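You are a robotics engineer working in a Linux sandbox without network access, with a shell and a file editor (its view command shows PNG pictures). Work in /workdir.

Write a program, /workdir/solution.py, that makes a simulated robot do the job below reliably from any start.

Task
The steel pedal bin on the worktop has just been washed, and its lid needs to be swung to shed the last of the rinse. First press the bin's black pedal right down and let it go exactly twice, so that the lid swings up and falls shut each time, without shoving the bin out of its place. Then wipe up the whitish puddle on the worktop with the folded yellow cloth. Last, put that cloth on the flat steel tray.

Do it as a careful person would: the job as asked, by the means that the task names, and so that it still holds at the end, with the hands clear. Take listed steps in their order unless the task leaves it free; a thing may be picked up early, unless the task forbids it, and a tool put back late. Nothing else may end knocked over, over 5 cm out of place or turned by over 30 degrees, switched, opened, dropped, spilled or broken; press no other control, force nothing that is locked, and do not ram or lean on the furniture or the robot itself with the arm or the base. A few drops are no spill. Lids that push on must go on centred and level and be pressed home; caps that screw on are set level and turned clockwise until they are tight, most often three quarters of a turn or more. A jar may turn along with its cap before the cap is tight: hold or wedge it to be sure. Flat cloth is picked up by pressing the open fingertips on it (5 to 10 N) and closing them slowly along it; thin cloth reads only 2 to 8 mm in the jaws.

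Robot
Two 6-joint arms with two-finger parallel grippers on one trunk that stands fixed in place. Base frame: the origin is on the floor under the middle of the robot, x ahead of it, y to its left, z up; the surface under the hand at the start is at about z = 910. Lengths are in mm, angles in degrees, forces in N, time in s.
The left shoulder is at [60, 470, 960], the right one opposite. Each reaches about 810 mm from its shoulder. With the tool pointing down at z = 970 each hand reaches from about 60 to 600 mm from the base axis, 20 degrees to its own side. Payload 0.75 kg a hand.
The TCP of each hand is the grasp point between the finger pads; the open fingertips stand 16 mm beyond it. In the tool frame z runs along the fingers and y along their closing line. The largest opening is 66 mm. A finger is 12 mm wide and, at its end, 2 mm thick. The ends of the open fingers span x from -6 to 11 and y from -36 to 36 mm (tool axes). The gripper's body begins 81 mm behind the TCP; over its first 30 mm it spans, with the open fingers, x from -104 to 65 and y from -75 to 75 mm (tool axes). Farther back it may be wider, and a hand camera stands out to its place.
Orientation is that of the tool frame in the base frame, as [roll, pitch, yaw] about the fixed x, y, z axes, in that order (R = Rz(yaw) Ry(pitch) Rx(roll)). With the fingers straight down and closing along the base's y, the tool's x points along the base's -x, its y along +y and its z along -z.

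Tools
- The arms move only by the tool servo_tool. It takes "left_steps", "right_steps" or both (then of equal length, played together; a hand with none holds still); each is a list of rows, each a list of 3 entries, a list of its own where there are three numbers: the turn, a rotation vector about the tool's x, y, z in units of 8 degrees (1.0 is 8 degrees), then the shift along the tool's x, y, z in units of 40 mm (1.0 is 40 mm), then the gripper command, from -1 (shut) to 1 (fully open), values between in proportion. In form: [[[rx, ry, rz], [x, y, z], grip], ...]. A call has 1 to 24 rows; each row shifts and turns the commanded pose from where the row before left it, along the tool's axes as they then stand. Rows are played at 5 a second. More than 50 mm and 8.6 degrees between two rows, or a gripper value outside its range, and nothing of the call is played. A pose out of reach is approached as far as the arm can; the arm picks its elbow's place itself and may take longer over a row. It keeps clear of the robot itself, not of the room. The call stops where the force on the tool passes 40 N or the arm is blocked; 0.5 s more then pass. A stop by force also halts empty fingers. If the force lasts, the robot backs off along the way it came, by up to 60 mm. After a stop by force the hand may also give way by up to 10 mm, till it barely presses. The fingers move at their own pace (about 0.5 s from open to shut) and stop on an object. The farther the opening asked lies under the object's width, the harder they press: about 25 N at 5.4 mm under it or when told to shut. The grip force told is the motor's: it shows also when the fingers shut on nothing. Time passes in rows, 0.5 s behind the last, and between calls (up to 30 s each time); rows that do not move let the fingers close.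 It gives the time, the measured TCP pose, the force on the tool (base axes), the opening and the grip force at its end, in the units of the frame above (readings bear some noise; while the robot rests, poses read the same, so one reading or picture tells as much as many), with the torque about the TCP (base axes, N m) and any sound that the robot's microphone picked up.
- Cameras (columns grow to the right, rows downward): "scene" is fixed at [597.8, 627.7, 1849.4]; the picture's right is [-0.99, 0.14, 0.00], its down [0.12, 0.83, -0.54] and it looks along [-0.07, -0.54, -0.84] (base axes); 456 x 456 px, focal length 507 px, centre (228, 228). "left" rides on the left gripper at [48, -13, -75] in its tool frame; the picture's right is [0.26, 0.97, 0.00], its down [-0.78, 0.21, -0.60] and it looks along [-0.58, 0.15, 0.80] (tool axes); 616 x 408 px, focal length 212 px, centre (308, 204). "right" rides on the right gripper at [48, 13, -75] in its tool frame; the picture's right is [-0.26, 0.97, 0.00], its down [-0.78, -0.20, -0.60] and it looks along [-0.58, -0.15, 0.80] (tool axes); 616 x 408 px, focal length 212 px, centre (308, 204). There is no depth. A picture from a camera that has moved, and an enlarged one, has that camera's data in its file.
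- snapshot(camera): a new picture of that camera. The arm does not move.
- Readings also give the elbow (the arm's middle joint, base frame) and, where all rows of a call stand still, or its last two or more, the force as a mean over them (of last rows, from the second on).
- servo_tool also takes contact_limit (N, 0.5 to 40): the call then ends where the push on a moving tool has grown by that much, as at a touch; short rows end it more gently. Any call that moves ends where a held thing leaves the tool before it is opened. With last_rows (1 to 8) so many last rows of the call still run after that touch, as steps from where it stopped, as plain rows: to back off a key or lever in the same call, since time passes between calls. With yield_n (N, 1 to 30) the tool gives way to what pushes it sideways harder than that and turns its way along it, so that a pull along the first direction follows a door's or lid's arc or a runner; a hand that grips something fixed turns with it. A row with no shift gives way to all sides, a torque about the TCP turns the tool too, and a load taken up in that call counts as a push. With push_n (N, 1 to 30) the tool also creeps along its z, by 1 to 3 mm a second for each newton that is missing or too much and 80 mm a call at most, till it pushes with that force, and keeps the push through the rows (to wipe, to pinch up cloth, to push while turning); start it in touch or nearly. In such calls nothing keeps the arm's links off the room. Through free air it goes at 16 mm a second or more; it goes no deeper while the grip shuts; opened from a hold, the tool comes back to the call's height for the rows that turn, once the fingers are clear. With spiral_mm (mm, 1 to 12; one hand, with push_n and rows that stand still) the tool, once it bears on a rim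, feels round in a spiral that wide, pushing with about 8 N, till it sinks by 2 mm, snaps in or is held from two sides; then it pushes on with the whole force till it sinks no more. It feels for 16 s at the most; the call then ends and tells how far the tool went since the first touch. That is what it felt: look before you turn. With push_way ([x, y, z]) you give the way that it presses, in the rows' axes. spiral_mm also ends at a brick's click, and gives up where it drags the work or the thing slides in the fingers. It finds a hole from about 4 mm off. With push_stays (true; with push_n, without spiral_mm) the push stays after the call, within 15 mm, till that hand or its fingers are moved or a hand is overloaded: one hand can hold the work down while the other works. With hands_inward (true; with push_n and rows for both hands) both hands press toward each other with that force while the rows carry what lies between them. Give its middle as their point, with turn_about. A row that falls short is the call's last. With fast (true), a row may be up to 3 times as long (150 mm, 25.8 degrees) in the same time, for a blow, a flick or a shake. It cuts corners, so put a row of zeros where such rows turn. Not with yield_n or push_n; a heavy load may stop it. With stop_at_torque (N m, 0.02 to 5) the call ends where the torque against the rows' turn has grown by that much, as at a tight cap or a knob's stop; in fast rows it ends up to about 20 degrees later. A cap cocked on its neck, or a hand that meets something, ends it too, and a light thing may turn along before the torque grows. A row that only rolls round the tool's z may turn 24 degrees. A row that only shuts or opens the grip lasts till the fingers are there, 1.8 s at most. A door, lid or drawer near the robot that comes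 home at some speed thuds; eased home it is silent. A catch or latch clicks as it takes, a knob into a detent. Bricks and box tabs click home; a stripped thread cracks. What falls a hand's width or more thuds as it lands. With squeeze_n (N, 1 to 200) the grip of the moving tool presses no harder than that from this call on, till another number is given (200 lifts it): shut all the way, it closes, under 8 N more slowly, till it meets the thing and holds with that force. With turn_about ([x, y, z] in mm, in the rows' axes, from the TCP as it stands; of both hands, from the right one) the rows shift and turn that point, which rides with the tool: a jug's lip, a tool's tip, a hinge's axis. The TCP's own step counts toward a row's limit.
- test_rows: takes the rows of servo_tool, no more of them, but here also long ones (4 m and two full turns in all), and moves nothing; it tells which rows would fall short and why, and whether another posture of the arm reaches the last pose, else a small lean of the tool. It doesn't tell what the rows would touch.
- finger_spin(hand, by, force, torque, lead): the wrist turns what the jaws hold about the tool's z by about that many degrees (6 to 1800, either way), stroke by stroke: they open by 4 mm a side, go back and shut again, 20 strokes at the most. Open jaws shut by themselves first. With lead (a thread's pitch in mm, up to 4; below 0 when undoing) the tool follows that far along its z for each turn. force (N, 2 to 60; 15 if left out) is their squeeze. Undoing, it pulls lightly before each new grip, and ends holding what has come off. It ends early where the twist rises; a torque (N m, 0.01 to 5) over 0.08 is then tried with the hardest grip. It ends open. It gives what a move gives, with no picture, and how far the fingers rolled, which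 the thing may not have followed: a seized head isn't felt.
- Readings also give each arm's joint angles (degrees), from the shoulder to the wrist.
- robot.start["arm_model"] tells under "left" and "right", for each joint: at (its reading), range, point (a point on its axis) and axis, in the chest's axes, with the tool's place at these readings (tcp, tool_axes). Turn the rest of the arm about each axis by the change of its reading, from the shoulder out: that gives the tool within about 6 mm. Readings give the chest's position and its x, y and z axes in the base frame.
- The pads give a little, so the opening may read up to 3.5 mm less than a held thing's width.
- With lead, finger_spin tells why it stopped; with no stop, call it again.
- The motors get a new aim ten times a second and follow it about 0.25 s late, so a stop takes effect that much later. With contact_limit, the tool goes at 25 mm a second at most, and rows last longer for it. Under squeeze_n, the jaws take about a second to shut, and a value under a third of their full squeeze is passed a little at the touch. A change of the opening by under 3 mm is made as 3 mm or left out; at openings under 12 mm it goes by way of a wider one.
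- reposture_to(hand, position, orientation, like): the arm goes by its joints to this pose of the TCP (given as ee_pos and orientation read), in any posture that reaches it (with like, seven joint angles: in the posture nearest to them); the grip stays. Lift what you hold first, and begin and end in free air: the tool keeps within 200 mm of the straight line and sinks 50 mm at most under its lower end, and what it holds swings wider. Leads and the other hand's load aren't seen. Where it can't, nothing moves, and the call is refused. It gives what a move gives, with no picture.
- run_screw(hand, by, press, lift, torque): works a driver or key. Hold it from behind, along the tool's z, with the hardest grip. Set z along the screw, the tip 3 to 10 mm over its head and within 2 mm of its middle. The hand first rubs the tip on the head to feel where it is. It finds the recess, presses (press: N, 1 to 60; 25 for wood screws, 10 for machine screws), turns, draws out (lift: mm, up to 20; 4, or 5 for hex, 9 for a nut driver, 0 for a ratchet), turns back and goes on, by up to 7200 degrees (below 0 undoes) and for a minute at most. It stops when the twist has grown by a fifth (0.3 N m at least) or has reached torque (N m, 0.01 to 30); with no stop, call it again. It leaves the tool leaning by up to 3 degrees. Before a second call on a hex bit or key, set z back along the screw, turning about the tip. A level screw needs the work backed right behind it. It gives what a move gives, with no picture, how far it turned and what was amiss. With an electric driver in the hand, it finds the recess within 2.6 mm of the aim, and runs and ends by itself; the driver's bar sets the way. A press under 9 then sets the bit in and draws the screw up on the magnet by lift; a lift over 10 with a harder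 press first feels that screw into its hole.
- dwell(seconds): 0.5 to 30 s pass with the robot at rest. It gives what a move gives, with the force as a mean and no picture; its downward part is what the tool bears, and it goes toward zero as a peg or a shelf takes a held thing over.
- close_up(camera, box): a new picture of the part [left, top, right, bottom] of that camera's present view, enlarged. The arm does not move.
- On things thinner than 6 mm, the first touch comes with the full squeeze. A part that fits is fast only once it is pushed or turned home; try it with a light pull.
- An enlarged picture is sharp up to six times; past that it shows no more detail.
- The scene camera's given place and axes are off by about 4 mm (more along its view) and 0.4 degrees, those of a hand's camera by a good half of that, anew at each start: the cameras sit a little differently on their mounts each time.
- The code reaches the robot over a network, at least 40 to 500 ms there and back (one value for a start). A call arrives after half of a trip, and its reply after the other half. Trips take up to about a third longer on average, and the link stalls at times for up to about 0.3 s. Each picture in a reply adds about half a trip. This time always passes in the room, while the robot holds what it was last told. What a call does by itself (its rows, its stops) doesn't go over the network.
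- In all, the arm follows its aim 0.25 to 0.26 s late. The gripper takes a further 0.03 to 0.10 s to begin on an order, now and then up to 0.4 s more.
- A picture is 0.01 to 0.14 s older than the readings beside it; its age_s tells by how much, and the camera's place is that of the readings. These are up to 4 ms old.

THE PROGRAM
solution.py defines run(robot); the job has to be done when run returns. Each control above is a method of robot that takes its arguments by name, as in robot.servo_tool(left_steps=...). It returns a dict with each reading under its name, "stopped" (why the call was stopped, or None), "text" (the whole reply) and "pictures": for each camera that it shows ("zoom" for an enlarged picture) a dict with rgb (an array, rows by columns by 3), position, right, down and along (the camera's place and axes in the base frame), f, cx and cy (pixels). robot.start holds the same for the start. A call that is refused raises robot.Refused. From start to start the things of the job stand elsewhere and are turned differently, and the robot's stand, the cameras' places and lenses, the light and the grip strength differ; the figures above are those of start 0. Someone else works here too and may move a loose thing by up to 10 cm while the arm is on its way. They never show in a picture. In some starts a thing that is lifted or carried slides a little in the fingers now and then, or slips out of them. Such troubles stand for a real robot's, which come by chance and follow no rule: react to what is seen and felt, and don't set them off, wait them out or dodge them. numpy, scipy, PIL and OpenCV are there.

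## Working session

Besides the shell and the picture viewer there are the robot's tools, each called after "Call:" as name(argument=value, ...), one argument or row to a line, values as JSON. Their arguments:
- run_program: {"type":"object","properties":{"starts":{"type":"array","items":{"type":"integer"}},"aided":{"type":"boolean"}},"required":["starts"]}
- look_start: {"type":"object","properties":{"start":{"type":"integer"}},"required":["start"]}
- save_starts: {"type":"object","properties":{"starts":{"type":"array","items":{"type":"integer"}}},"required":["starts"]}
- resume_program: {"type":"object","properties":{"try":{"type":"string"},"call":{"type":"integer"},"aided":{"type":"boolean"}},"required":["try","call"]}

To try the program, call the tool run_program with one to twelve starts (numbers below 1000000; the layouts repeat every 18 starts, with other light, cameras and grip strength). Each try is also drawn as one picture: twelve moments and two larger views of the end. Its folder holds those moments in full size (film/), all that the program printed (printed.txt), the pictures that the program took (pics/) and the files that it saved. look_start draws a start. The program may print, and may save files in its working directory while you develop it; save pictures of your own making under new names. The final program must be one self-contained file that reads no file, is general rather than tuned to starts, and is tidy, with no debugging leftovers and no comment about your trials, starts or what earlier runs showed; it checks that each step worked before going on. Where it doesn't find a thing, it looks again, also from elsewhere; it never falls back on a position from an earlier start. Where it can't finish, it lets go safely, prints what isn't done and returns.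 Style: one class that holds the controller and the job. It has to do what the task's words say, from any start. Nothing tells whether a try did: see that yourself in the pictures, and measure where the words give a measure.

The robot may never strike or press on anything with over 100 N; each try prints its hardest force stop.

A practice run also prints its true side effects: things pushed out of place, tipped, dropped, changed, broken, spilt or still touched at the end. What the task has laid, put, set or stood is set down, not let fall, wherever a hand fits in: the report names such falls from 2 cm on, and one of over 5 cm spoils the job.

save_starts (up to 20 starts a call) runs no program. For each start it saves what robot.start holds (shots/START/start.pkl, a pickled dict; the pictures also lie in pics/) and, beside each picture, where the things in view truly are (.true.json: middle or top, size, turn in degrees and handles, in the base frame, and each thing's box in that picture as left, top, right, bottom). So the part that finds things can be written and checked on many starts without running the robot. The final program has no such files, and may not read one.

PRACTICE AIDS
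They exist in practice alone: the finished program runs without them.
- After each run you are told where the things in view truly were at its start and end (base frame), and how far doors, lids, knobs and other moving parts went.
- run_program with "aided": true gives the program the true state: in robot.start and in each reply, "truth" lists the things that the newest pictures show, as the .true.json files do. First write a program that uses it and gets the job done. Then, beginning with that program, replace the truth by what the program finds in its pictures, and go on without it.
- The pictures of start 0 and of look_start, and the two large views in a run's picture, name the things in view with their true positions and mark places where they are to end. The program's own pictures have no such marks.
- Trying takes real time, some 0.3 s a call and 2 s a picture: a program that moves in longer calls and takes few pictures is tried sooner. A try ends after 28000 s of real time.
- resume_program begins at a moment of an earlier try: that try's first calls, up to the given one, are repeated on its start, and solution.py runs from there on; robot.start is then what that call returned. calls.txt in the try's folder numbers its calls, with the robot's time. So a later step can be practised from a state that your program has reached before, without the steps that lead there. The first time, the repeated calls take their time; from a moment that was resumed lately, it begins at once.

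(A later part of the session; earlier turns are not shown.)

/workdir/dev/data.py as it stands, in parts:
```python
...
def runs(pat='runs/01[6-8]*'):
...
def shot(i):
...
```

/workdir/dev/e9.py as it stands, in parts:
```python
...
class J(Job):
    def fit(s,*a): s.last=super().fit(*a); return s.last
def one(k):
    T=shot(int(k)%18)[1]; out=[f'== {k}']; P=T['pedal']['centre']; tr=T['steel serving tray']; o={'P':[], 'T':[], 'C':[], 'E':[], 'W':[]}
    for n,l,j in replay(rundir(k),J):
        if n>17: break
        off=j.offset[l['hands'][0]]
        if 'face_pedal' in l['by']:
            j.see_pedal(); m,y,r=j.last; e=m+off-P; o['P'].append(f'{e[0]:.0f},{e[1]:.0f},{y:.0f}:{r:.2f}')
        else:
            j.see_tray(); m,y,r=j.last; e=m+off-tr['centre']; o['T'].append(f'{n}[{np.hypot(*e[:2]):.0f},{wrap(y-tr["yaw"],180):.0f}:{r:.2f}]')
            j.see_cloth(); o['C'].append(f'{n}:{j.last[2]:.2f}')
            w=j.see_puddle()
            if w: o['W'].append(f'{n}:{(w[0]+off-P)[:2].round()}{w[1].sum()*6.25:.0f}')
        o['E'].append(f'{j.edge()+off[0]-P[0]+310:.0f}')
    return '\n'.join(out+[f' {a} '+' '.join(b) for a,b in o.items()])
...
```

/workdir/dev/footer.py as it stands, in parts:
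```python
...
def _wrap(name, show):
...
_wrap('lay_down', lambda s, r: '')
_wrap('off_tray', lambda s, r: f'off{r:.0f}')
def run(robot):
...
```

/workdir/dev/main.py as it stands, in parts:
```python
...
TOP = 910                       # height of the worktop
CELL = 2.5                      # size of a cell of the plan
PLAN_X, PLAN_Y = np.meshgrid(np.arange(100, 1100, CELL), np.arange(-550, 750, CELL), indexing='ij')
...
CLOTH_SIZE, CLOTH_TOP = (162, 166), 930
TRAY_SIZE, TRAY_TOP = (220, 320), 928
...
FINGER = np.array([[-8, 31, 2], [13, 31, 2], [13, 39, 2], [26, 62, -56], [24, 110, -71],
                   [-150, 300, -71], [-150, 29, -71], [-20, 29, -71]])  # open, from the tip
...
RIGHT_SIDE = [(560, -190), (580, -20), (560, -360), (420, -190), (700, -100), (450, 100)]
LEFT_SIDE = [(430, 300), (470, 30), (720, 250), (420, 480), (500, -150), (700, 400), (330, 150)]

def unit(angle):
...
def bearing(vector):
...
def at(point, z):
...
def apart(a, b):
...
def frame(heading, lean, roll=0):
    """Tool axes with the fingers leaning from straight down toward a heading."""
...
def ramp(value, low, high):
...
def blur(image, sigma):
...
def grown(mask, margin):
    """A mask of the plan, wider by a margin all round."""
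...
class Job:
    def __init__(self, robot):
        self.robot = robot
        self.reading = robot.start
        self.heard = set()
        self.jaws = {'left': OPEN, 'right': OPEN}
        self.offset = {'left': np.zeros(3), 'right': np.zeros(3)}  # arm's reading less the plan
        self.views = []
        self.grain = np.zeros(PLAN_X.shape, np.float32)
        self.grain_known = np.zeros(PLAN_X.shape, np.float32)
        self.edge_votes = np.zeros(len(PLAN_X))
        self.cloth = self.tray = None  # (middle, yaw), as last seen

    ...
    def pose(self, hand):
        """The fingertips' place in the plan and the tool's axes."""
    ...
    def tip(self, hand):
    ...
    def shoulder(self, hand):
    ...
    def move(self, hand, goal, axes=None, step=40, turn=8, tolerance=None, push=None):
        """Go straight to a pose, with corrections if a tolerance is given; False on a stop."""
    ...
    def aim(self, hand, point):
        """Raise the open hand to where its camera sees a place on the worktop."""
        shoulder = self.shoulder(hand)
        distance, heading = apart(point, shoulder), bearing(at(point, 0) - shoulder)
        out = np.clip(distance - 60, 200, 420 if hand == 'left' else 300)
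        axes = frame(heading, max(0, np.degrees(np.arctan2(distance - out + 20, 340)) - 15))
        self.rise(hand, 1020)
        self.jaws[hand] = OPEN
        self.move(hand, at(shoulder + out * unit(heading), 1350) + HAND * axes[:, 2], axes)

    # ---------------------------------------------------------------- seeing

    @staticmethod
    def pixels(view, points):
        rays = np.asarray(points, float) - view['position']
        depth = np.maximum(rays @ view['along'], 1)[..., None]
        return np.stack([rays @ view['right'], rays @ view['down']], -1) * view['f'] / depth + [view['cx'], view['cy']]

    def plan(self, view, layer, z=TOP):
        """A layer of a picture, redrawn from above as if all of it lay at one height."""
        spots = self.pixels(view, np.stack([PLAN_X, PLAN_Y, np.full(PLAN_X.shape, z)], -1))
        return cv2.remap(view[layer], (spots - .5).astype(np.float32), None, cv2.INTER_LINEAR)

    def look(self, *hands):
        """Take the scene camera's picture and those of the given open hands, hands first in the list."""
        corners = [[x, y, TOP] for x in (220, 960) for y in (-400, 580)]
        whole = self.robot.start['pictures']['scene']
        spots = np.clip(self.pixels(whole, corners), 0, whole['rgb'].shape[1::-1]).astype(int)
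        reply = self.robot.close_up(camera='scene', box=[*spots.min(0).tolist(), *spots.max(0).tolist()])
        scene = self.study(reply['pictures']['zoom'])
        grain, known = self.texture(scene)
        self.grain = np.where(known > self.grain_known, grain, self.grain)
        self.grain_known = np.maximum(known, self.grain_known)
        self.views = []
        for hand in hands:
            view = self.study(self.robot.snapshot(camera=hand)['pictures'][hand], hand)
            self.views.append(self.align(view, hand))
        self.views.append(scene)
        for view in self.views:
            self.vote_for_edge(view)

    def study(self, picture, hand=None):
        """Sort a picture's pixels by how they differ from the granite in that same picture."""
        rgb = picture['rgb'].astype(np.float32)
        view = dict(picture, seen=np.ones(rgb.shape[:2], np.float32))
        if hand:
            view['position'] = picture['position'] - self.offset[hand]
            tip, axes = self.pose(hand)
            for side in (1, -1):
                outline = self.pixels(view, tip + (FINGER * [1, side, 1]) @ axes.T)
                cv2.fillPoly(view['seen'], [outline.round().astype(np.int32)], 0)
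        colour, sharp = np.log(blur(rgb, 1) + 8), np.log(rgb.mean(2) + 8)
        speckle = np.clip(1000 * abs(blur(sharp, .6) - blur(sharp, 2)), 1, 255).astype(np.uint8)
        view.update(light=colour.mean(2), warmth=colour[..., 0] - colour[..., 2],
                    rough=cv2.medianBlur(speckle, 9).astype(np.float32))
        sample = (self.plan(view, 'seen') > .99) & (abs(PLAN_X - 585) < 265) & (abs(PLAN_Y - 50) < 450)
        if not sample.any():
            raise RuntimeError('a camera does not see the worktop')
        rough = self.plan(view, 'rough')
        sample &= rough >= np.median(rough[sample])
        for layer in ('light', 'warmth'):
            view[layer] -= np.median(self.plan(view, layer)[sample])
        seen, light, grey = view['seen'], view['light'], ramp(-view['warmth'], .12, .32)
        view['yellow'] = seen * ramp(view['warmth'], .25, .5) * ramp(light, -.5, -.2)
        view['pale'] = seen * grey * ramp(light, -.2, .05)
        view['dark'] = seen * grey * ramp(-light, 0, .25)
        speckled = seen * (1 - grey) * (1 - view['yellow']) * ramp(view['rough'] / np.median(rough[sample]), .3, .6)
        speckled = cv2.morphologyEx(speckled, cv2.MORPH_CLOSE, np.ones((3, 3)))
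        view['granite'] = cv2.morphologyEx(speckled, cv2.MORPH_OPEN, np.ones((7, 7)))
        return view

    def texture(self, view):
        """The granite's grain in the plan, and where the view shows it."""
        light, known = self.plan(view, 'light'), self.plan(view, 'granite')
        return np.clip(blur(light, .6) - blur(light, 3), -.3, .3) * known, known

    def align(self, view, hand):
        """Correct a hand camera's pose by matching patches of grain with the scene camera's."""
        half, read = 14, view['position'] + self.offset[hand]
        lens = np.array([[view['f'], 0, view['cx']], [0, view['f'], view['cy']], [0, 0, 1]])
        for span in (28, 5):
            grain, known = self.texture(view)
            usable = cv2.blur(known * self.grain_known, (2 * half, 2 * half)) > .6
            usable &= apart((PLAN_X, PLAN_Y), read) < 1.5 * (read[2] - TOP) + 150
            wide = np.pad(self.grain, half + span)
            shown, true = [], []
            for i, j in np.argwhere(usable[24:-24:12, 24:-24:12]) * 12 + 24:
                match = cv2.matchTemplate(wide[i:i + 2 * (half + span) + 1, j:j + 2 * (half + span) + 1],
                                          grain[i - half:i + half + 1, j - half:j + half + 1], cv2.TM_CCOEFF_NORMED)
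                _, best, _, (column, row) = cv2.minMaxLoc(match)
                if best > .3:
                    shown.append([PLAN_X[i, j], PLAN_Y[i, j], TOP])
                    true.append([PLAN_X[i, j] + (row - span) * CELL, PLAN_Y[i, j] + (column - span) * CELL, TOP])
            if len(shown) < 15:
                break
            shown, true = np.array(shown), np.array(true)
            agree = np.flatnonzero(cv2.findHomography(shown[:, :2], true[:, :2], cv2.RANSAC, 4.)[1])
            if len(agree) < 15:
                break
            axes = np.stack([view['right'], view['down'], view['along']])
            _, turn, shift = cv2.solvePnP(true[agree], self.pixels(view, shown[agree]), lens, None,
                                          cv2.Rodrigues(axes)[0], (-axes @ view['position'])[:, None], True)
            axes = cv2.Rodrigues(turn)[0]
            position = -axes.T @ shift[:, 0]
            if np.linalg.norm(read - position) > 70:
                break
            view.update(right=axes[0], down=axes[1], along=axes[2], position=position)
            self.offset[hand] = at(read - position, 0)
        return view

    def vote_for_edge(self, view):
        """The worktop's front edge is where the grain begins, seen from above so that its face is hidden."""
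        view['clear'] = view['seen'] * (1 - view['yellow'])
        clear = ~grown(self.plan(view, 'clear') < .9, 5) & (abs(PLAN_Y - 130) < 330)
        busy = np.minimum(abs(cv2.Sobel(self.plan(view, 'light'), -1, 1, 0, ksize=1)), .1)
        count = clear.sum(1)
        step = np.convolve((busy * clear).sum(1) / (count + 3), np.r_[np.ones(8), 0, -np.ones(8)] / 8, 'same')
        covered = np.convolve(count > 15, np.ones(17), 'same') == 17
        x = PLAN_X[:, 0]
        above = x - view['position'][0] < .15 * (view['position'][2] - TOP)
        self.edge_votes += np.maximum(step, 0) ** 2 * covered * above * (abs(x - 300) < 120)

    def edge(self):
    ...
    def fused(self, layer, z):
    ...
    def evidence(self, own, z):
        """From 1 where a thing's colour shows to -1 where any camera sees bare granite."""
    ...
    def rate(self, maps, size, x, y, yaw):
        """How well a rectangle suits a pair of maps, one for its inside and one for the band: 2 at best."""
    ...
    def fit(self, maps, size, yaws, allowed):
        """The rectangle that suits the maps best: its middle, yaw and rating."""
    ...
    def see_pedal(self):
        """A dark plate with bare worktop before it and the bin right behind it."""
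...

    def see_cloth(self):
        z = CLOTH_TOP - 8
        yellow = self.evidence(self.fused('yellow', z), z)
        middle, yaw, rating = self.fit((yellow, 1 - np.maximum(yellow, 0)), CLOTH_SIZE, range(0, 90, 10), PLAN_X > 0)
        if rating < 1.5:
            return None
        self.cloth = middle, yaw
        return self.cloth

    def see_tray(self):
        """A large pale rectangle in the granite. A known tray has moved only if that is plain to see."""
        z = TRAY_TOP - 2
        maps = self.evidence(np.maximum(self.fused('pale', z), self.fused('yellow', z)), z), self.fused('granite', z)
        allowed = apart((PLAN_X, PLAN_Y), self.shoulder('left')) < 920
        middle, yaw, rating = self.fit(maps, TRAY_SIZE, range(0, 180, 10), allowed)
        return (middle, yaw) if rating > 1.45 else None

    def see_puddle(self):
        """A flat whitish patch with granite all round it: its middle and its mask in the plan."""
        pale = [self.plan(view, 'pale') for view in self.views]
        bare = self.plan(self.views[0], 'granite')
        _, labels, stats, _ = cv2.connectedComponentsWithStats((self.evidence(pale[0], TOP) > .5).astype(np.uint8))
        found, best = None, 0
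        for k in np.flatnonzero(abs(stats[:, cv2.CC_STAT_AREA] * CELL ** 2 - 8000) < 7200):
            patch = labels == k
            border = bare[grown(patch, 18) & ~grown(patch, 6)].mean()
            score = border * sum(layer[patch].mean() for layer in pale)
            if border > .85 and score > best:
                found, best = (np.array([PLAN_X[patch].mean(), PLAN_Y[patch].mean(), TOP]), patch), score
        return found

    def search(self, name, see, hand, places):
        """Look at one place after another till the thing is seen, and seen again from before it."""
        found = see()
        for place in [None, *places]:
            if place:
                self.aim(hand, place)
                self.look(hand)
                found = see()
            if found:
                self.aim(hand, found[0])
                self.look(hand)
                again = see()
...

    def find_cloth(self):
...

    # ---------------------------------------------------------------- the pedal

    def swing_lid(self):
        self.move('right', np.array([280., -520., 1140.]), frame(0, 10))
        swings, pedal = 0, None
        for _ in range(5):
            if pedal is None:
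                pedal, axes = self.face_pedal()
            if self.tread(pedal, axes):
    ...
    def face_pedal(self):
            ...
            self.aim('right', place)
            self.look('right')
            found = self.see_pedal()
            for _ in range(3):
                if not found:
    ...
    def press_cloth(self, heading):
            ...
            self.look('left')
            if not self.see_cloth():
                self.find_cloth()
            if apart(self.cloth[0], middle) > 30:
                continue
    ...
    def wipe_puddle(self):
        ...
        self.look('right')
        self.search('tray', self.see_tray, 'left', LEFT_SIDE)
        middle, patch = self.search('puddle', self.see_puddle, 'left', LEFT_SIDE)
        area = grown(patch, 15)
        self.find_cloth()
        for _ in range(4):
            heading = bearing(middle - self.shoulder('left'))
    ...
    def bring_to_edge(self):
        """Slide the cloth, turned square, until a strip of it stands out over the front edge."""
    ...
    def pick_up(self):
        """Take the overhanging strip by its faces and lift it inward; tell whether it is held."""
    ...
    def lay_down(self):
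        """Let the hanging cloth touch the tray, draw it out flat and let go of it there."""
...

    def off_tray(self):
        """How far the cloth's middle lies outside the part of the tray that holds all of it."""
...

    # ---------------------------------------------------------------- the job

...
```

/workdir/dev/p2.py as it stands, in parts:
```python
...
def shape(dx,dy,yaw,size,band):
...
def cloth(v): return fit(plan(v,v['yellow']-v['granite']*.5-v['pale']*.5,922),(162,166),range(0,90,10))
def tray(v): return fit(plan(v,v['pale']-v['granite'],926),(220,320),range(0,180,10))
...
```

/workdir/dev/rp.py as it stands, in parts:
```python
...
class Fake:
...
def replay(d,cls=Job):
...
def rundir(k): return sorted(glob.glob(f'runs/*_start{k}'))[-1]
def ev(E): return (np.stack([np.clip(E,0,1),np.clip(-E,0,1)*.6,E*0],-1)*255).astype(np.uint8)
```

View /workdir/t.png

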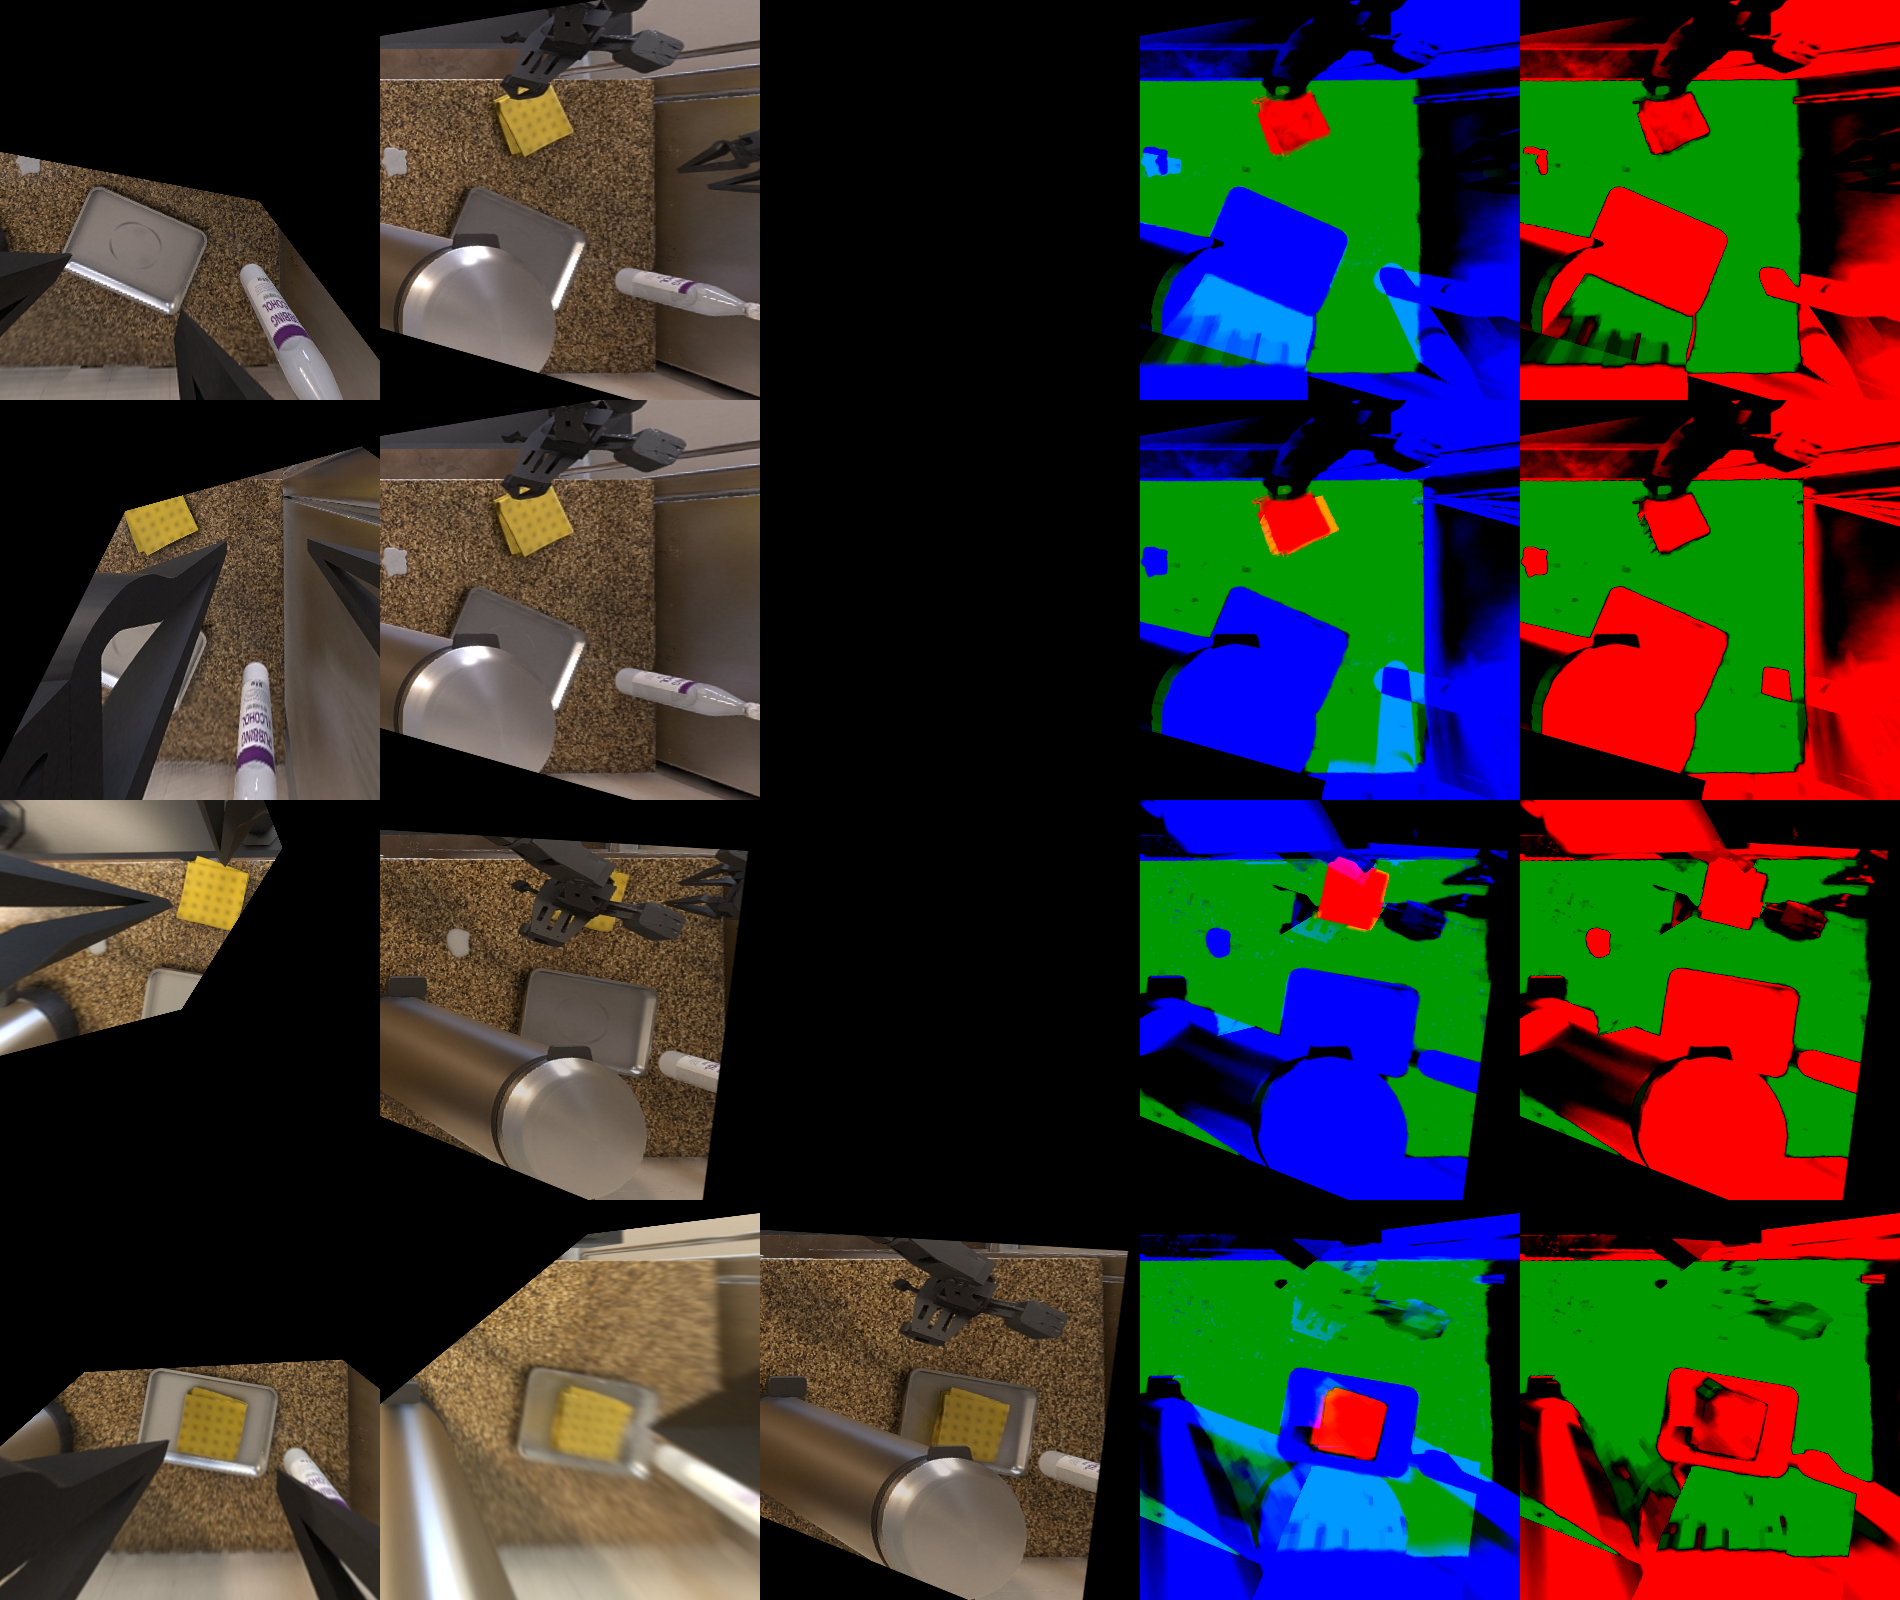

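```bash
cd /workdir && cat > dev/e10.py <<'EOF'
from rp import *
from data import shot,runs
j=Job(Fake(None)); R=[]
def stat(v,c,yaw,name):
    j.offset={'left':np.zeros(3),'right':np.zeros(3)}
    hand=None if v.get('camera','scene')=='scene' else v['camera']
    if hand: j.pose=lambda h: v['tool']
    w=j.study(v,hand); col=np.log(blur(v['rgb'].astype(np.float32),1)+8); w['gb']=col[...,1]-col[...,2]
    gr=j.plan(w,'granite')>.9; w['gb']-=np.median(j.plan(w,'gb')[gr])
    ins=(apart((PLAN_X,PLAN_Y),c)<50)&(j.plan(w,'seen',928)>.99)&(j.plan(w,'light',928)>-.1)&(j.plan(w,'warmth',928)>.05)
    if ins.sum()<600: return
    g=cv2.erode(grown(gr,10).astype(np.uint8),np.ones((21,21)))>0
    R.append([np.percentile(j.plan(w,k,928)[ins],10) for k in('warmth','gb')]+[np.percentile(j.plan(w,k)[g],99) for k in('warmth','gb')]+[hand is not None])
for i in range(54):
    s,T=shot(i); t=T['folded cleaning cloth']; stat(s['pictures']['scene'],t['centre'],0,i)
for d,L in runs():
    for tag,V,T in L:
        for v in V:
            if tag in('hover','overhang','end') and v['camera']!='right': stat(v,T['folded cleaning cloth']['centre'],0,d)
R=np.array(R)
for h in (0,1):
    r=R[R[:,4]==h]; print(len(r)); print(np.percentile(r[:,:4],[0,5,25,50,95,100],axis=0))
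EOF
python dev/e10.py
```

```text
82
[[0.33 0.4  0.12 0.09]
 [0.37 0.43 0.13 0.1 ]
 [0.48 0.53 0.16 0.11]
 [0.63 0.67 0.18 0.12]
 [0.7  0.72 0.22 0.15]
 [0.74 0.74 0.26 0.17]]
33
[[0.53 0.55 0.14 0.09]
 [0.57 0.58 0.14 0.09]
 [0.6  0.63 0.15 0.1 ]
 [0.61 0.65 0.17 0.12]
 [0.68 0.71 0.21 0.14]
 [0.75 0.74 0.21 0.15]]
```

```bash
cd /workdir && cat > dev/ed.py <<'EOF'
class Ed:
    def __init__(s,p='dev/main.py'): s.p=p; s.s=open(p).read()
    def rep(s,a,b,cnt=1):
        assert s.s.count(a)==cnt,(a,s.s.count(a)); s.s=s.s.replace(a,b)
    def span(s,a,b,new):
        i=s.s.index(a); j=s.s.index(b,i); s.s=s.s[:i]+new+s.s[j:]
    def save(s): open(s.p,'w').write(s.s)
EOF
python - <<'EOF'
import sys; sys.path.insert(0,'dev')
from ed import Ed
e=Ed()
e.rep("""warmth=colour[..., 0] - colour[..., 2],
                    rough=""","""warmth=colour[..., 0] - colour[..., 2],
                    lemon=colour[..., 1] - colour[..., 2], rough=""")
e.rep("for layer in ('light', 'warmth'):","for layer in ('light', 'warmth', 'lemon'):")
e.rep("ramp(view['warmth'], .25, .5) * ramp(light, -.5, -.2)","ramp(view['lemon'], .2, .38) * ramp(light, -.7, -.4)")
e.rep("distance, heading = apart(point, shoulder), bearing(at(point, 0) - shoulder)\n","""distance, heading = apart(point, shoulder), bearing(at(point, 0) - shoulder)
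        heading = min(heading, -10) if hand == 'left' else max(heading, 10)  # clear of what flanks the worktop
""")
e.rep("LEFT_SIDE = [(430, 300), (470, 30), (720, 250), (420, 480), (500, -150), (700, 400), (330, 150)]",
      "LEFT_SIDE = [(470, 20), (430, 300), (720, 250), (500, -150), (330, 150), (330, 420), (700, 400)]")
e.span("    def see_cloth(self):","    def see_puddle",'''    def see_cloth(self):
        z = CLOTH_TOP - 8
        yellow = self.evidence(self.fused('yellow', z), z)
        middle, yaw, rating = self.fit((yellow, 1 - np.maximum(yellow, 0)), CLOTH_SIZE, range(0, 90, 10), PLAN_X > 0)
        return (middle, yaw) if rating > 1.4 else None

    def see_tray(self):
        """A large pale rectangle in the granite. A known tray has moved only if that is plain to see."""
        z = TRAY_TOP - 2
        maps = self.evidence(np.maximum(self.fused('pale', z), self.fused('yellow', z)), z), self.fused('granite', z)
        allowed = apart((PLAN_X, PLAN_Y), self.shoulder('left')) < 920
        if self.tray:
            allowed &= apart((PLAN_X, PLAN_Y), self.tray[0]) < 150
        middle, yaw, rating = self.fit(maps, TRAY_SIZE, range(0, 180, 10), allowed)
        if self.tray and rating < self.rate(maps, TRAY_SIZE, *self.tray[0][:2], self.tray[1]) + .25:
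            return self.tray
        return (middle, yaw) if rating > 1.35 else None

''')
e.span("    def search(self","    # ---------------------------------------------------------------- the pedal",'''    def search(self, name, see):
        """Look at one place after another till the thing is seen, and seen there again from before it."""
        places, found = list(LEFT_SIDE), see()
        for _ in range(2 * len(LEFT_SIDE)):
            if not found and not places:
                break
            self.aim('left', found[0] if found else places.pop(0))
            self.look('left')
            before, found = found, see()
            if before and found and apart(before[0], found[0]) < 40:
                return found
        raise RuntimeError(f'the {name} was not found')

    def track_cloth(self):
        self.cloth = self.see_cloth() or self.search('cloth', self.see_cloth)

    def track_tray(self):
        self.tray = self.see_tray()
        return self.tray

''')
e.rep("""            if not self.see_cloth():
                self.find_cloth()
""","            self.track_cloth()\n",4)
e.rep("""        self.search('tray', self.see_tray, 'left', LEFT_SIDE)
        middle, patch = self.search('puddle', self.see_puddle, 'left', LEFT_SIDE)
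        area = grown(patch, 15)
        self.find_cloth()
""","""        self.tray = self.search('tray', self.see_tray)
        middle, patch = self.search('puddle', self.see_puddle)
        area = grown(patch, 15)
        self.cloth = self.search('cloth', self.see_cloth)
""")
e.rep("""        self.tray = self.see_tray()
        return self.tray
""","""        self.tray = self.see_tray() or self.tray
""")
e.rep("        self.look('right')\n        self.see_tray()\n","        self.look('right')\n        self.track_tray()\n")
e.span("    def off_tray(self):","    # ---------------------------------------------------------------- the job",'''    @staticmethod
    def covered(thing, size, margin):
        """The part of the plan under a rectangular thing, wider by a margin all round."""
        (x, y, _), yaw = thing
        c, s, _ = unit(yaw)
        dx, dy = PLAN_X - x, PLAN_Y - y
        return (abs(c * dx + s * dy) < size[0] / 2 + margin) & (abs(c * dy - s * dx) < size[1] / 2 + margin)

    def put_on_tray(self):
        for _ in range(5):
            self.bring_to_edge()
            if self.pick_up():
                self.lay_down()
                self.aim('left', self.tray[0])
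            else:
                self.aim('left', self.cloth[0])
            self.look('left', 'right')
            self.track_tray()
            self.track_cloth()
            self.share = self.covered(self.tray, TRAY_SIZE, 0)[self.covered(self.cloth, CLOTH_SIZE, 0)].mean()
            if self.share > .85:
                return
            if self.share > 0:
                break
        raise RuntimeError('the cloth does not lie on the tray')

''')
e.save()
f=Ed('dev/footer.py')
f.rep("_wrap('off_tray', lambda s, r: f'off{r:.0f}')","_wrap('put_on_tray', lambda s, r: f'share{s.share:.2f}')")
f.save()
EOF
python dev/e9.py 101 105 114 && cat dev/main.py dev/footer.py > solution.py
```

```text
== 101
 P -3,9,0:1.42 8,25,2:1.39
 T 2[17,-3:1.53] 3[7,0:1.57] 4[12,-2:1.53] 5[9,-2:1.55] 6[9,-2:1.54] 7[10,-2:1.53] 8[9,-2:1.52] 9[9,-2:1.55] 10[11,-2:1.52] 11[10,-2:1.53] 12[15,-2:1.50] 13[24,-1:1.54] 14[17,-1:1.24] 15[518,21:1.51] 16[518,22:1.44] 17[558,22:1.47]
 C 2:1.83 3:1.54 4:1.78 5:1.90 6:1.90 7:1.80 8:1.82 9:1.70 10:1.75 11:1.86 12:1.42 13:1.86 14:1.72 15:1.90 16:1.85 17:1.90
 E 113 180 3 10 8 3 3 1 3 3 2 2 -2 6 6 2 1 2
 W 5:[-101.  174.]3900 6:[-100.  175.]3919
== 105
 P 0,1,-0:1.38 -1,-11,2:1.47
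 T 2[13,-0:1.62] 3[7,-1:1.60] 4[5,-1:1.61] 5[9,-1:1.60] 6[9,-1:1.60] 7[4,-1:1.63] 8[5,-0:1.61] 9[11,-0:1.49] 10[8,-1:1.68] 11[11,-0:1.49] 12[12,-1:1.53] 13[11,-0:1.50] 14[11,-0:1.53] 15[10,1:1.52] 16[7,-1:1.63]
 C 2:1.81 3:1.13 4:1.64 5:1.14 6:1.14 7:1.69 8:1.79 9:1.84 10:1.78 11:1.81 12:1.85 13:1.87 14:1.86 15:1.01 16:1.85
 E -2 -2 -6 4 4 0 1 3 1 2 1 3 0 1 0 -5 4
 W 5:[-99. 174.]3481 6:[-99. 174.]3500
== 114
 P -3,4,2:1.50 -4,-5,2:1.50
 T 2[14,1:1.71] 3[1,1:1.69] 4[7,0:1.62] 5[9,1:1.65] 6[6,-0:1.63] 7[18,1:1.52] 8[10,-0:1.67] 9[8,0:1.63] 10[10,1:1.66] 11[8,1:1.52] 12[7,1:1.74] 13[8,0:1.58] 14[11,1:1.60] 15[13,1:1.54] 16[4,1:1.78]
 C 2:1.79 3:1.72 4:1.77 5:1.66 6:1.72 7:1.67 8:1.72 9:1.73 10:1.74 11:1.71 12:1.73 13:1.71 14:1.80 15:1.26 16:1.91
 E -1 -2 -5 5 3 0 5 3 0 3 3 9 3 5 -0 -5 5
 W 8:[-102.  171.]3725 9:[-102.  172.]3769
```

```bash
cd /workdir && python - <<'EOF'
import sys; sys.path.insert(0,'dev')
from ed import Ed
e=Ed()
e.rep("""        half, read = 14, view['position'] + self.offset[hand]
""","""        half, read = 14, view['position']
        axes = np.stack([view['right'], view['down'], view['along']])
        camera_to_tip = axes @ (self.tip(hand) - read)
""")
e.rep("""            axes = np.stack([view['right'], view['down'], view['along']])
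            _, turn""","""            _, turn""")
e.rep("self.offset[hand] = at(read - position, 0)","self.offset[hand] += at(self.tip(hand) - position - axes.T @ camera_to_tip, 0)")
e.save()
EOF
python dev/e9.py 101 102 103 104 105 114 | grep -v "^ [CT]" && cat dev/main.py dev/footer.py > solution.py
```

```text
== 101
 P 1,7,0:1.42 12,25,-5:1.38
 E 116 116 7 9 7 1 1 -1 3 1 2 1 -1 5 5 1 2 0
 W 5:[-102.  175.]3894 6:[-102.  176.]3912
== 102
 P 2,-2,0:1.33 1,-4,-2:1.44
 E -2 -2 -1 -1 -4 -5 -5 -3 2 -5 2 -7 -2 -7 -1 -1
 W 5:[-104.  167.]3956 6:[-104.  166.]3962
== 103
 P 2,-2,2:0.96 3,-0,0:1.44 2,-1,0:1.42
 E -1 -1 -2 -2 -5 -4 -4 -4 -1 3 -2 2 -1 2 -1 0 -2
 W 6:[-102.  166.]3994 7:[-102.  167.]4025
== 104
 P 4,6,2:1.50 0,8,1:1.49
 E 9 5 6 9 13 13 9 9 11 12 6 4 4 5 6 -3 -0
 W 8:[-96. 168.]3906 9:[-95. 169.]3900
== 105
 P -2,3,-0:1.38 -1,-10,2:1.47
 E -4 -2 -5 3 2 -3 -3 1 -2 -1 -3 -1 -6 -3 -5 -3 3
 W 5:[-103.  168.]3506 6:[-103.  168.]3500
== 114
 P -4,7,2:1.50 -3,-3,2:1.50
 E -2 -2 -5 6 4 1 5 3 1 4 4 8 3 4 0 -6 5
 W 8:[-102.  172.]3700 9:[-101.  172.]3794
```

```bash
cd /workdir && cat > dev/e11.py <<'EOF'
from rp import *
rows=[]
for k in sys.argv[1:]:
  for n,l,j in replay(rundir(k)):
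    if 'face_pedal' not in l['by']: break
    f=j.see_pedal(); z=951; w=np.s_[80:260,60:260]; row=[j.plan(v,'rgb',z)[w] for v in j.views]
    g=j.texture(j.views[0])[0]
    row.append(np.clip(np.stack([g,j.grain,j.grain],-1)*500+128,0,255).astype(np.uint8)[w])
    row.append(ev(j.evidence(j.plan(j.views[0],'dark',z),z))[w]); rows.append(np.hstack(row))
    p=l['pics']['right']; print(k,n,f,j.offset['right'],p['position']-j.views[0]['position'],Rotation.from_matrix(np.stack([j.views[0][a] for a in('right','down','along')]).T@np.stack([p[a] for a in('right','down','along')])).as_rotvec(degrees=True))
cv2.imwrite('t.png',cv2.resize(np.vstack(rows),None,fx=2,fy=2)[...,::-1])
EOF
python dev/e11.py 101 105
```

```text
101 0 (array([ 534.43, -134.  ,  910.  ]), np.float64(0.20169037494311848)) [16.41 -8.74  0.  ] [12.64 -7.27  5.93] [ 1.7   3.48 -0.35]
101 1 (array([ 545.2 , -116.63,  910.  ]), np.float64(-4.94394060918009)) [16.41 -8.74  0.  ] [16.41 -8.74  0.  ] [ 0.  0. -0.]
105 0 (array([ 559.44, -158.33,  910.  ]), np.float64(-0.11111111111111116)) [-11.26  11.28   0.  ] [-9.1   9.78  6.64] [-5.79 -3.49  3.49]
105 1 (array([ 558.05, -156.1 ,  910.  ]), np.float64(1.8976939507778385)) [-9.42 -3.5   0.  ] [-9.34 -3.95 -7.81] [-6.4  -4.13  4.5 ]
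```

View /workdir/t.png

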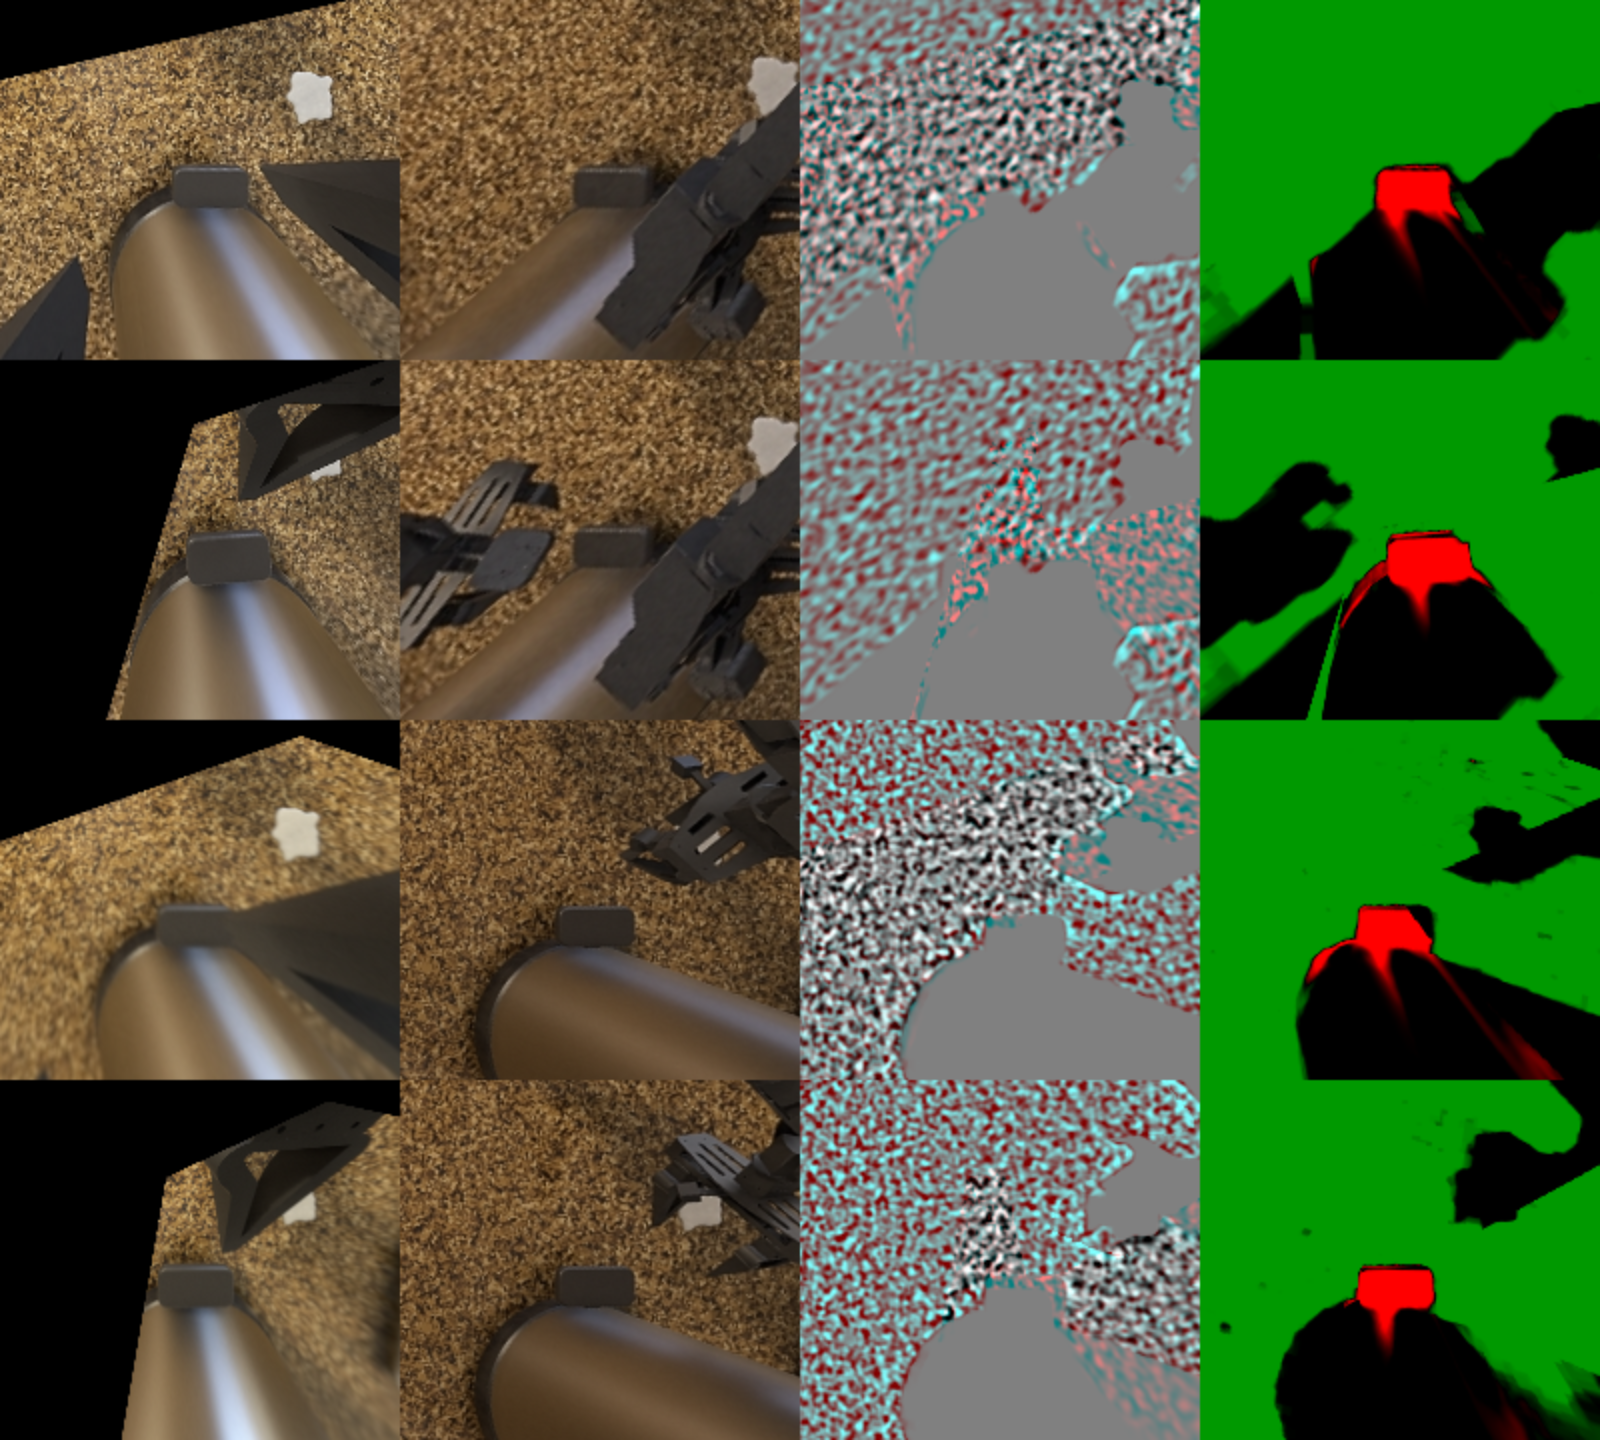

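```bash
cd /workdir && python - <<'EOF'
import sys; sys.path.insert(0,'dev')
from ed import Ed
e=Ed()
e.rep("""        self.views = []
        self.grain = np""","""        self.tilt = {'left': np.eye(3), 'right': np.eye(3)}  # from a hand's axes as read to its true ones
        self.views = []
        self.grain = np""")
e.span("    @staticmethod\n    def pixels","    def plan(",'''    @staticmethod
    def pixels(view, points):
        rays = (np.asarray(points, float) - view['position']) @ view['axes'].T
        return rays[..., :2] / np.maximum(rays[..., 2:], 1) * view['f'] + [view['cx'], view['cy']]

    @staticmethod
    def camera(picture):
        return dict(picture, axes=np.stack([picture['right'], picture['down'], picture['along']]))

''')
e.rep("whole = self.robot.start['pictures']['scene']","whole = self.camera(self.robot.start['pictures']['scene'])")
e.rep("""        grain, known = self.texture(scene)
        self.grain = np.where(known > self.grain_known, grain, self.grain)
        self.grain_known = np.maximum(known, self.grain_known)
""","""        self.learn_grain(scene, 1)
""")
e.rep("""        view = dict(picture, seen=np.ones(rgb.shape[:2], np.float32))
        if hand:
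            view['position'] = picture['position'] - self.offset[hand]
            tip, axes = self.pose(hand)
            for side in (1, -1):
                outline = self.pixels(view, tip + (FINGER * [1, side, 1]) @ axes.T)
                cv2.fillPoly(view['seen'], [outline.round().astype(np.int32)], 0)
""","""        view = dict(self.camera(picture), seen=np.ones(rgb.shape[:2], np.float32))
        if hand:
            tip, axes = self.pose(hand)
            read_tip = tip + self.offset[hand]
            for side in (1, -1):
                outline = self.pixels(view, read_tip + (FINGER * [1, side, 1]) @ axes.T)
                cv2.fillPoly(view['seen'], [outline.round().astype(np.int32)], 0)
            view['position'] = tip + self.tilt[hand] @ (view['position'] - read_tip)
            view['axes'] = view['axes'] @ self.tilt[hand].T
""")
e.span("    def texture(self","    def vote_for_edge",'''    def texture(self, view):
        """The granite's grain in the plan, and where the view shows it steeply enough."""
        light, known = self.plan(view, 'light'), self.plan(view, 'granite')
        known *= apart((PLAN_X, PLAN_Y), view['position']) < 1.7 * (view['position'][2] - TOP) + 150
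        return np.clip(blur(light, .6) - blur(light, 3), -.3, .3) * known, known

    def learn_grain(self, view, trust):
        grain, known = self.texture(view)
        self.grain = np.where(trust * known > self.grain_known, grain, self.grain)
        self.grain_known = np.maximum(trust * known, self.grain_known)

    def match(self, view, span):
        """Pairs of places on the worktop: where a view shows a patch of grain and where it truly lies."""
        half = 14
        grain, known = self.texture(view)
        usable = cv2.blur(known * self.grain_known, (2 * half, 2 * half)) > .55
        wide = np.pad(self.grain, half + span)
        pairs = []
        for i, j in np.argwhere(usable[20:-20:10, 20:-20:10]) * 10 + 20:
            likeness = cv2.matchTemplate(wide[i:i + 2 * (half + span) + 1, j:j + 2 * (half + span) + 1],
                                         grain[i - half:i + half + 1, j - half:j + half + 1], cv2.TM_CCOEFF_NORMED)
            _, best, _, (column, row) = cv2.minMaxLoc(likeness)
            if best > .3:
                shown = np.array([PLAN_X[i, j], PLAN_Y[i, j], TOP])
                pairs.append([shown, shown + [(row - span) * CELL, (column - span) * CELL, 0]])
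        if len(pairs) < 20:
            return pairs
        pairs = np.array(pairs)
        _, agree = cv2.findHomography(pairs[:, 0, :2].copy(), pairs[:, 1, :2].copy(), cv2.RANSAC, 4.)
        return pairs[np.flatnonzero(agree)]

    def align(self, view, hand):
        """Correct a hand camera's pose by the grain, and learn from that where the hand truly is."""
        lens = np.array([[view['f'], 0, view['cx']], [0, view['f'], view['cy']], [0, 0, 1]])
        to_tip = view['axes'] @ (self.tip(hand) - view['position'])
        for span in (30, 8):
            pairs = self.match(view, span)
            if len(pairs) < 20:
                return view
            _, turn, shift = cv2.solvePnP(pairs[:, 1].copy(), self.pixels(view, pairs[:, 0]), lens, None,
                                          cv2.Rodrigues(view['axes'])[0], -view['axes'] @ view['position'][:, None], True)
            axes = cv2.Rodrigues(turn)[0]
            position = -axes.T @ shift[:, 0]
            if np.linalg.norm(position - view['position']) > 70:
                return view
            self.tilt[hand] = axes.T @ view['axes'] @ self.tilt[hand]
            self.offset[hand] += at(self.tip(hand) - position - axes.T @ to_tip, 0)
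            view.update(axes=axes, position=position)
        self.learn_grain(view, .8)
        return view

''')
e.rep("""        self.move('right', np.array([280., -520., 1140.]), frame(0, 10))
""","""        self.move('right', np.array([280., -520., 1140.]), frame(0, 10))
        self.aim('left', (400, 400))
        self.look('left')
""")
e.save()
s=open('dev/e9.py').read()
s=s.replace("    def fit(s,*a)","    def match(s,*a):\n        r=super().match(*a); s.m.append(len(r)); return r\n    m=[]\n    def fit(s,*a)").replace("        o['E'].append","        o['M'].append('/'.join(map(str,j.m))); j.m=[]\n        o['E'].append").replace("'W':[]}","'W':[], 'M':[]}; J.m=[]")
open('dev/e9.py','w').write(s)
EOF
python dev/e9.py 101 102 103 104 105 114 | grep -v "^ [CT]" && cat dev/main.py dev/footer.py > solution.py
```

```text
== 101
 P 1,8,1:1.42 -7,19,5:1.42
 E 92 173 7 8 7 2 1 -0 3 1 2 2 -0 4 15 13 26 26
 W 5:[-102.  175.]3900 6:[-102.  175.]3931
 M 177/191 43/52 222/241 91/87 225/234 239/248 234/236 277/270 149/143 299/302/310/314 145/150 363/365 339/337 143/163/332/325 58/67 262/335 59/77 7
== 102
 P 2,-2,-0:1.33 0,-3,-2:1.45
 E -2 -3 -2 -1 -3 -6 -5 -4 1 -5 0 -6 -2 -8 -2 -7
 W 5:[-105.  166.]3962 6:[-105.  166.]3944
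 M 92/92 116/109 262/266 88/72 209/212 240/241 252/251 149/160 126/122 258/255/309/321 82/82 313/314 91/90 322/322 340/347 135/123/342/346
== 103
 P 3,-3,2:0.96 3,-1,0:1.44 2,-1,0:1.43
 E -1 -1 -3 -2 -5 -4 -5 -2 -1 2 -2 1 -1 1 0 0 1
 W 6:[-102.  166.]3981 7:[-102.  166.]3962
 M 116/119 259/259 105/108 267/269 136/152 278/286 244/241 236/238 311/313 119/119 304/309/290/289 144/143 341/348 84/88 336/343 330/318 118/149/327/321
== 104
 P 3,6,1:1.50 -0,8,1:1.50
 E 8 5 6 9 13 13 8 9 11 11 15 4 1 2 -1 -4 -22
 W 8:[-96. 168.]3906 9:[-96. 169.]3906
 M 198/199 96/98 284/287 135/191 199/205 306/298 164/186 203/216 266/287 250/253 230/241 115/122 266/266/323/311 108/118 328/348 345/337 105/223/350/339
== 105
 P -2,2,-0:1.38 -2,-10,2:1.49
 E -4 -2 -5 3 -0 -2 -3 0 -2 -0 -2 -2 -7 -8 -12 -4 -4
 W 5:[-102.  169.]3506 6:[-102.  169.]3488
 M 140/170 66/78 178/193 101/107 210/219 200/203 224/223 218/224 164/175 98/103 215/228/207/196 89/86 285/277 106/104 358/323 266/264 149/195/261/259
== 114
 P -4,7,2:1.50 -2,-3,2:1.50
 E -2 -0 -6 6 4 2 5 4 1 4 4 7 4 5 0 -5 7
 W 8:[-101.  172.]3706 9:[-100.  173.]3775
 M 152/147 109/112 225/233 182/186 218/218 252/259 206/207 152/159 208/219 217/217 230/235 96/94 243/237/260/258 115/119 334/326 301/285 214/220/299/293
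```

```bash
cd /workdir && cat > dev/e12.py <<'EOF'
from rp import *
class A(Job):
    def learn_grain(s,v,t):
        if t==1: super().learn_grain(v,t)
for k in sys.argv[1:]:
    for c in (Job,A):
        print(k,c.__name__,' '.join(f"{l['hands'][0][0]}{j.offset[l['hands'][0]][0]:.0f},{j.offset[l['hands'][0]][1]:.0f},{l['pics'][l['hands'][0]]['position'][2]-j.views[0]['position'][2]:.0f}" for n,l,j in replay(rundir(k),c)),j.edge(),j.views[-1]['position'])
EOF
python dev/e12.py 104 105 102
```

```text
Traceback (most recent call last):
  File "/workdir/dev/e12.py", line 7, in <module>
    print(k,c.__name__,' '.join(f"{l['hands'][0][0]}{j.offset[l['hands'][0]][0]:.0f},{j.offset[l['hands'][0]][1]:.0f},{l['pics'][l['hands'][0]]['position'][2]-j.views[0]['position'][2]:.0f}" for n,l,j in replay(rundir(k),c)),j.edge(),j.views[-1]['position'])
                                                                                                                                                                                                                                 ^
NameError: name 'j' is not defined
```

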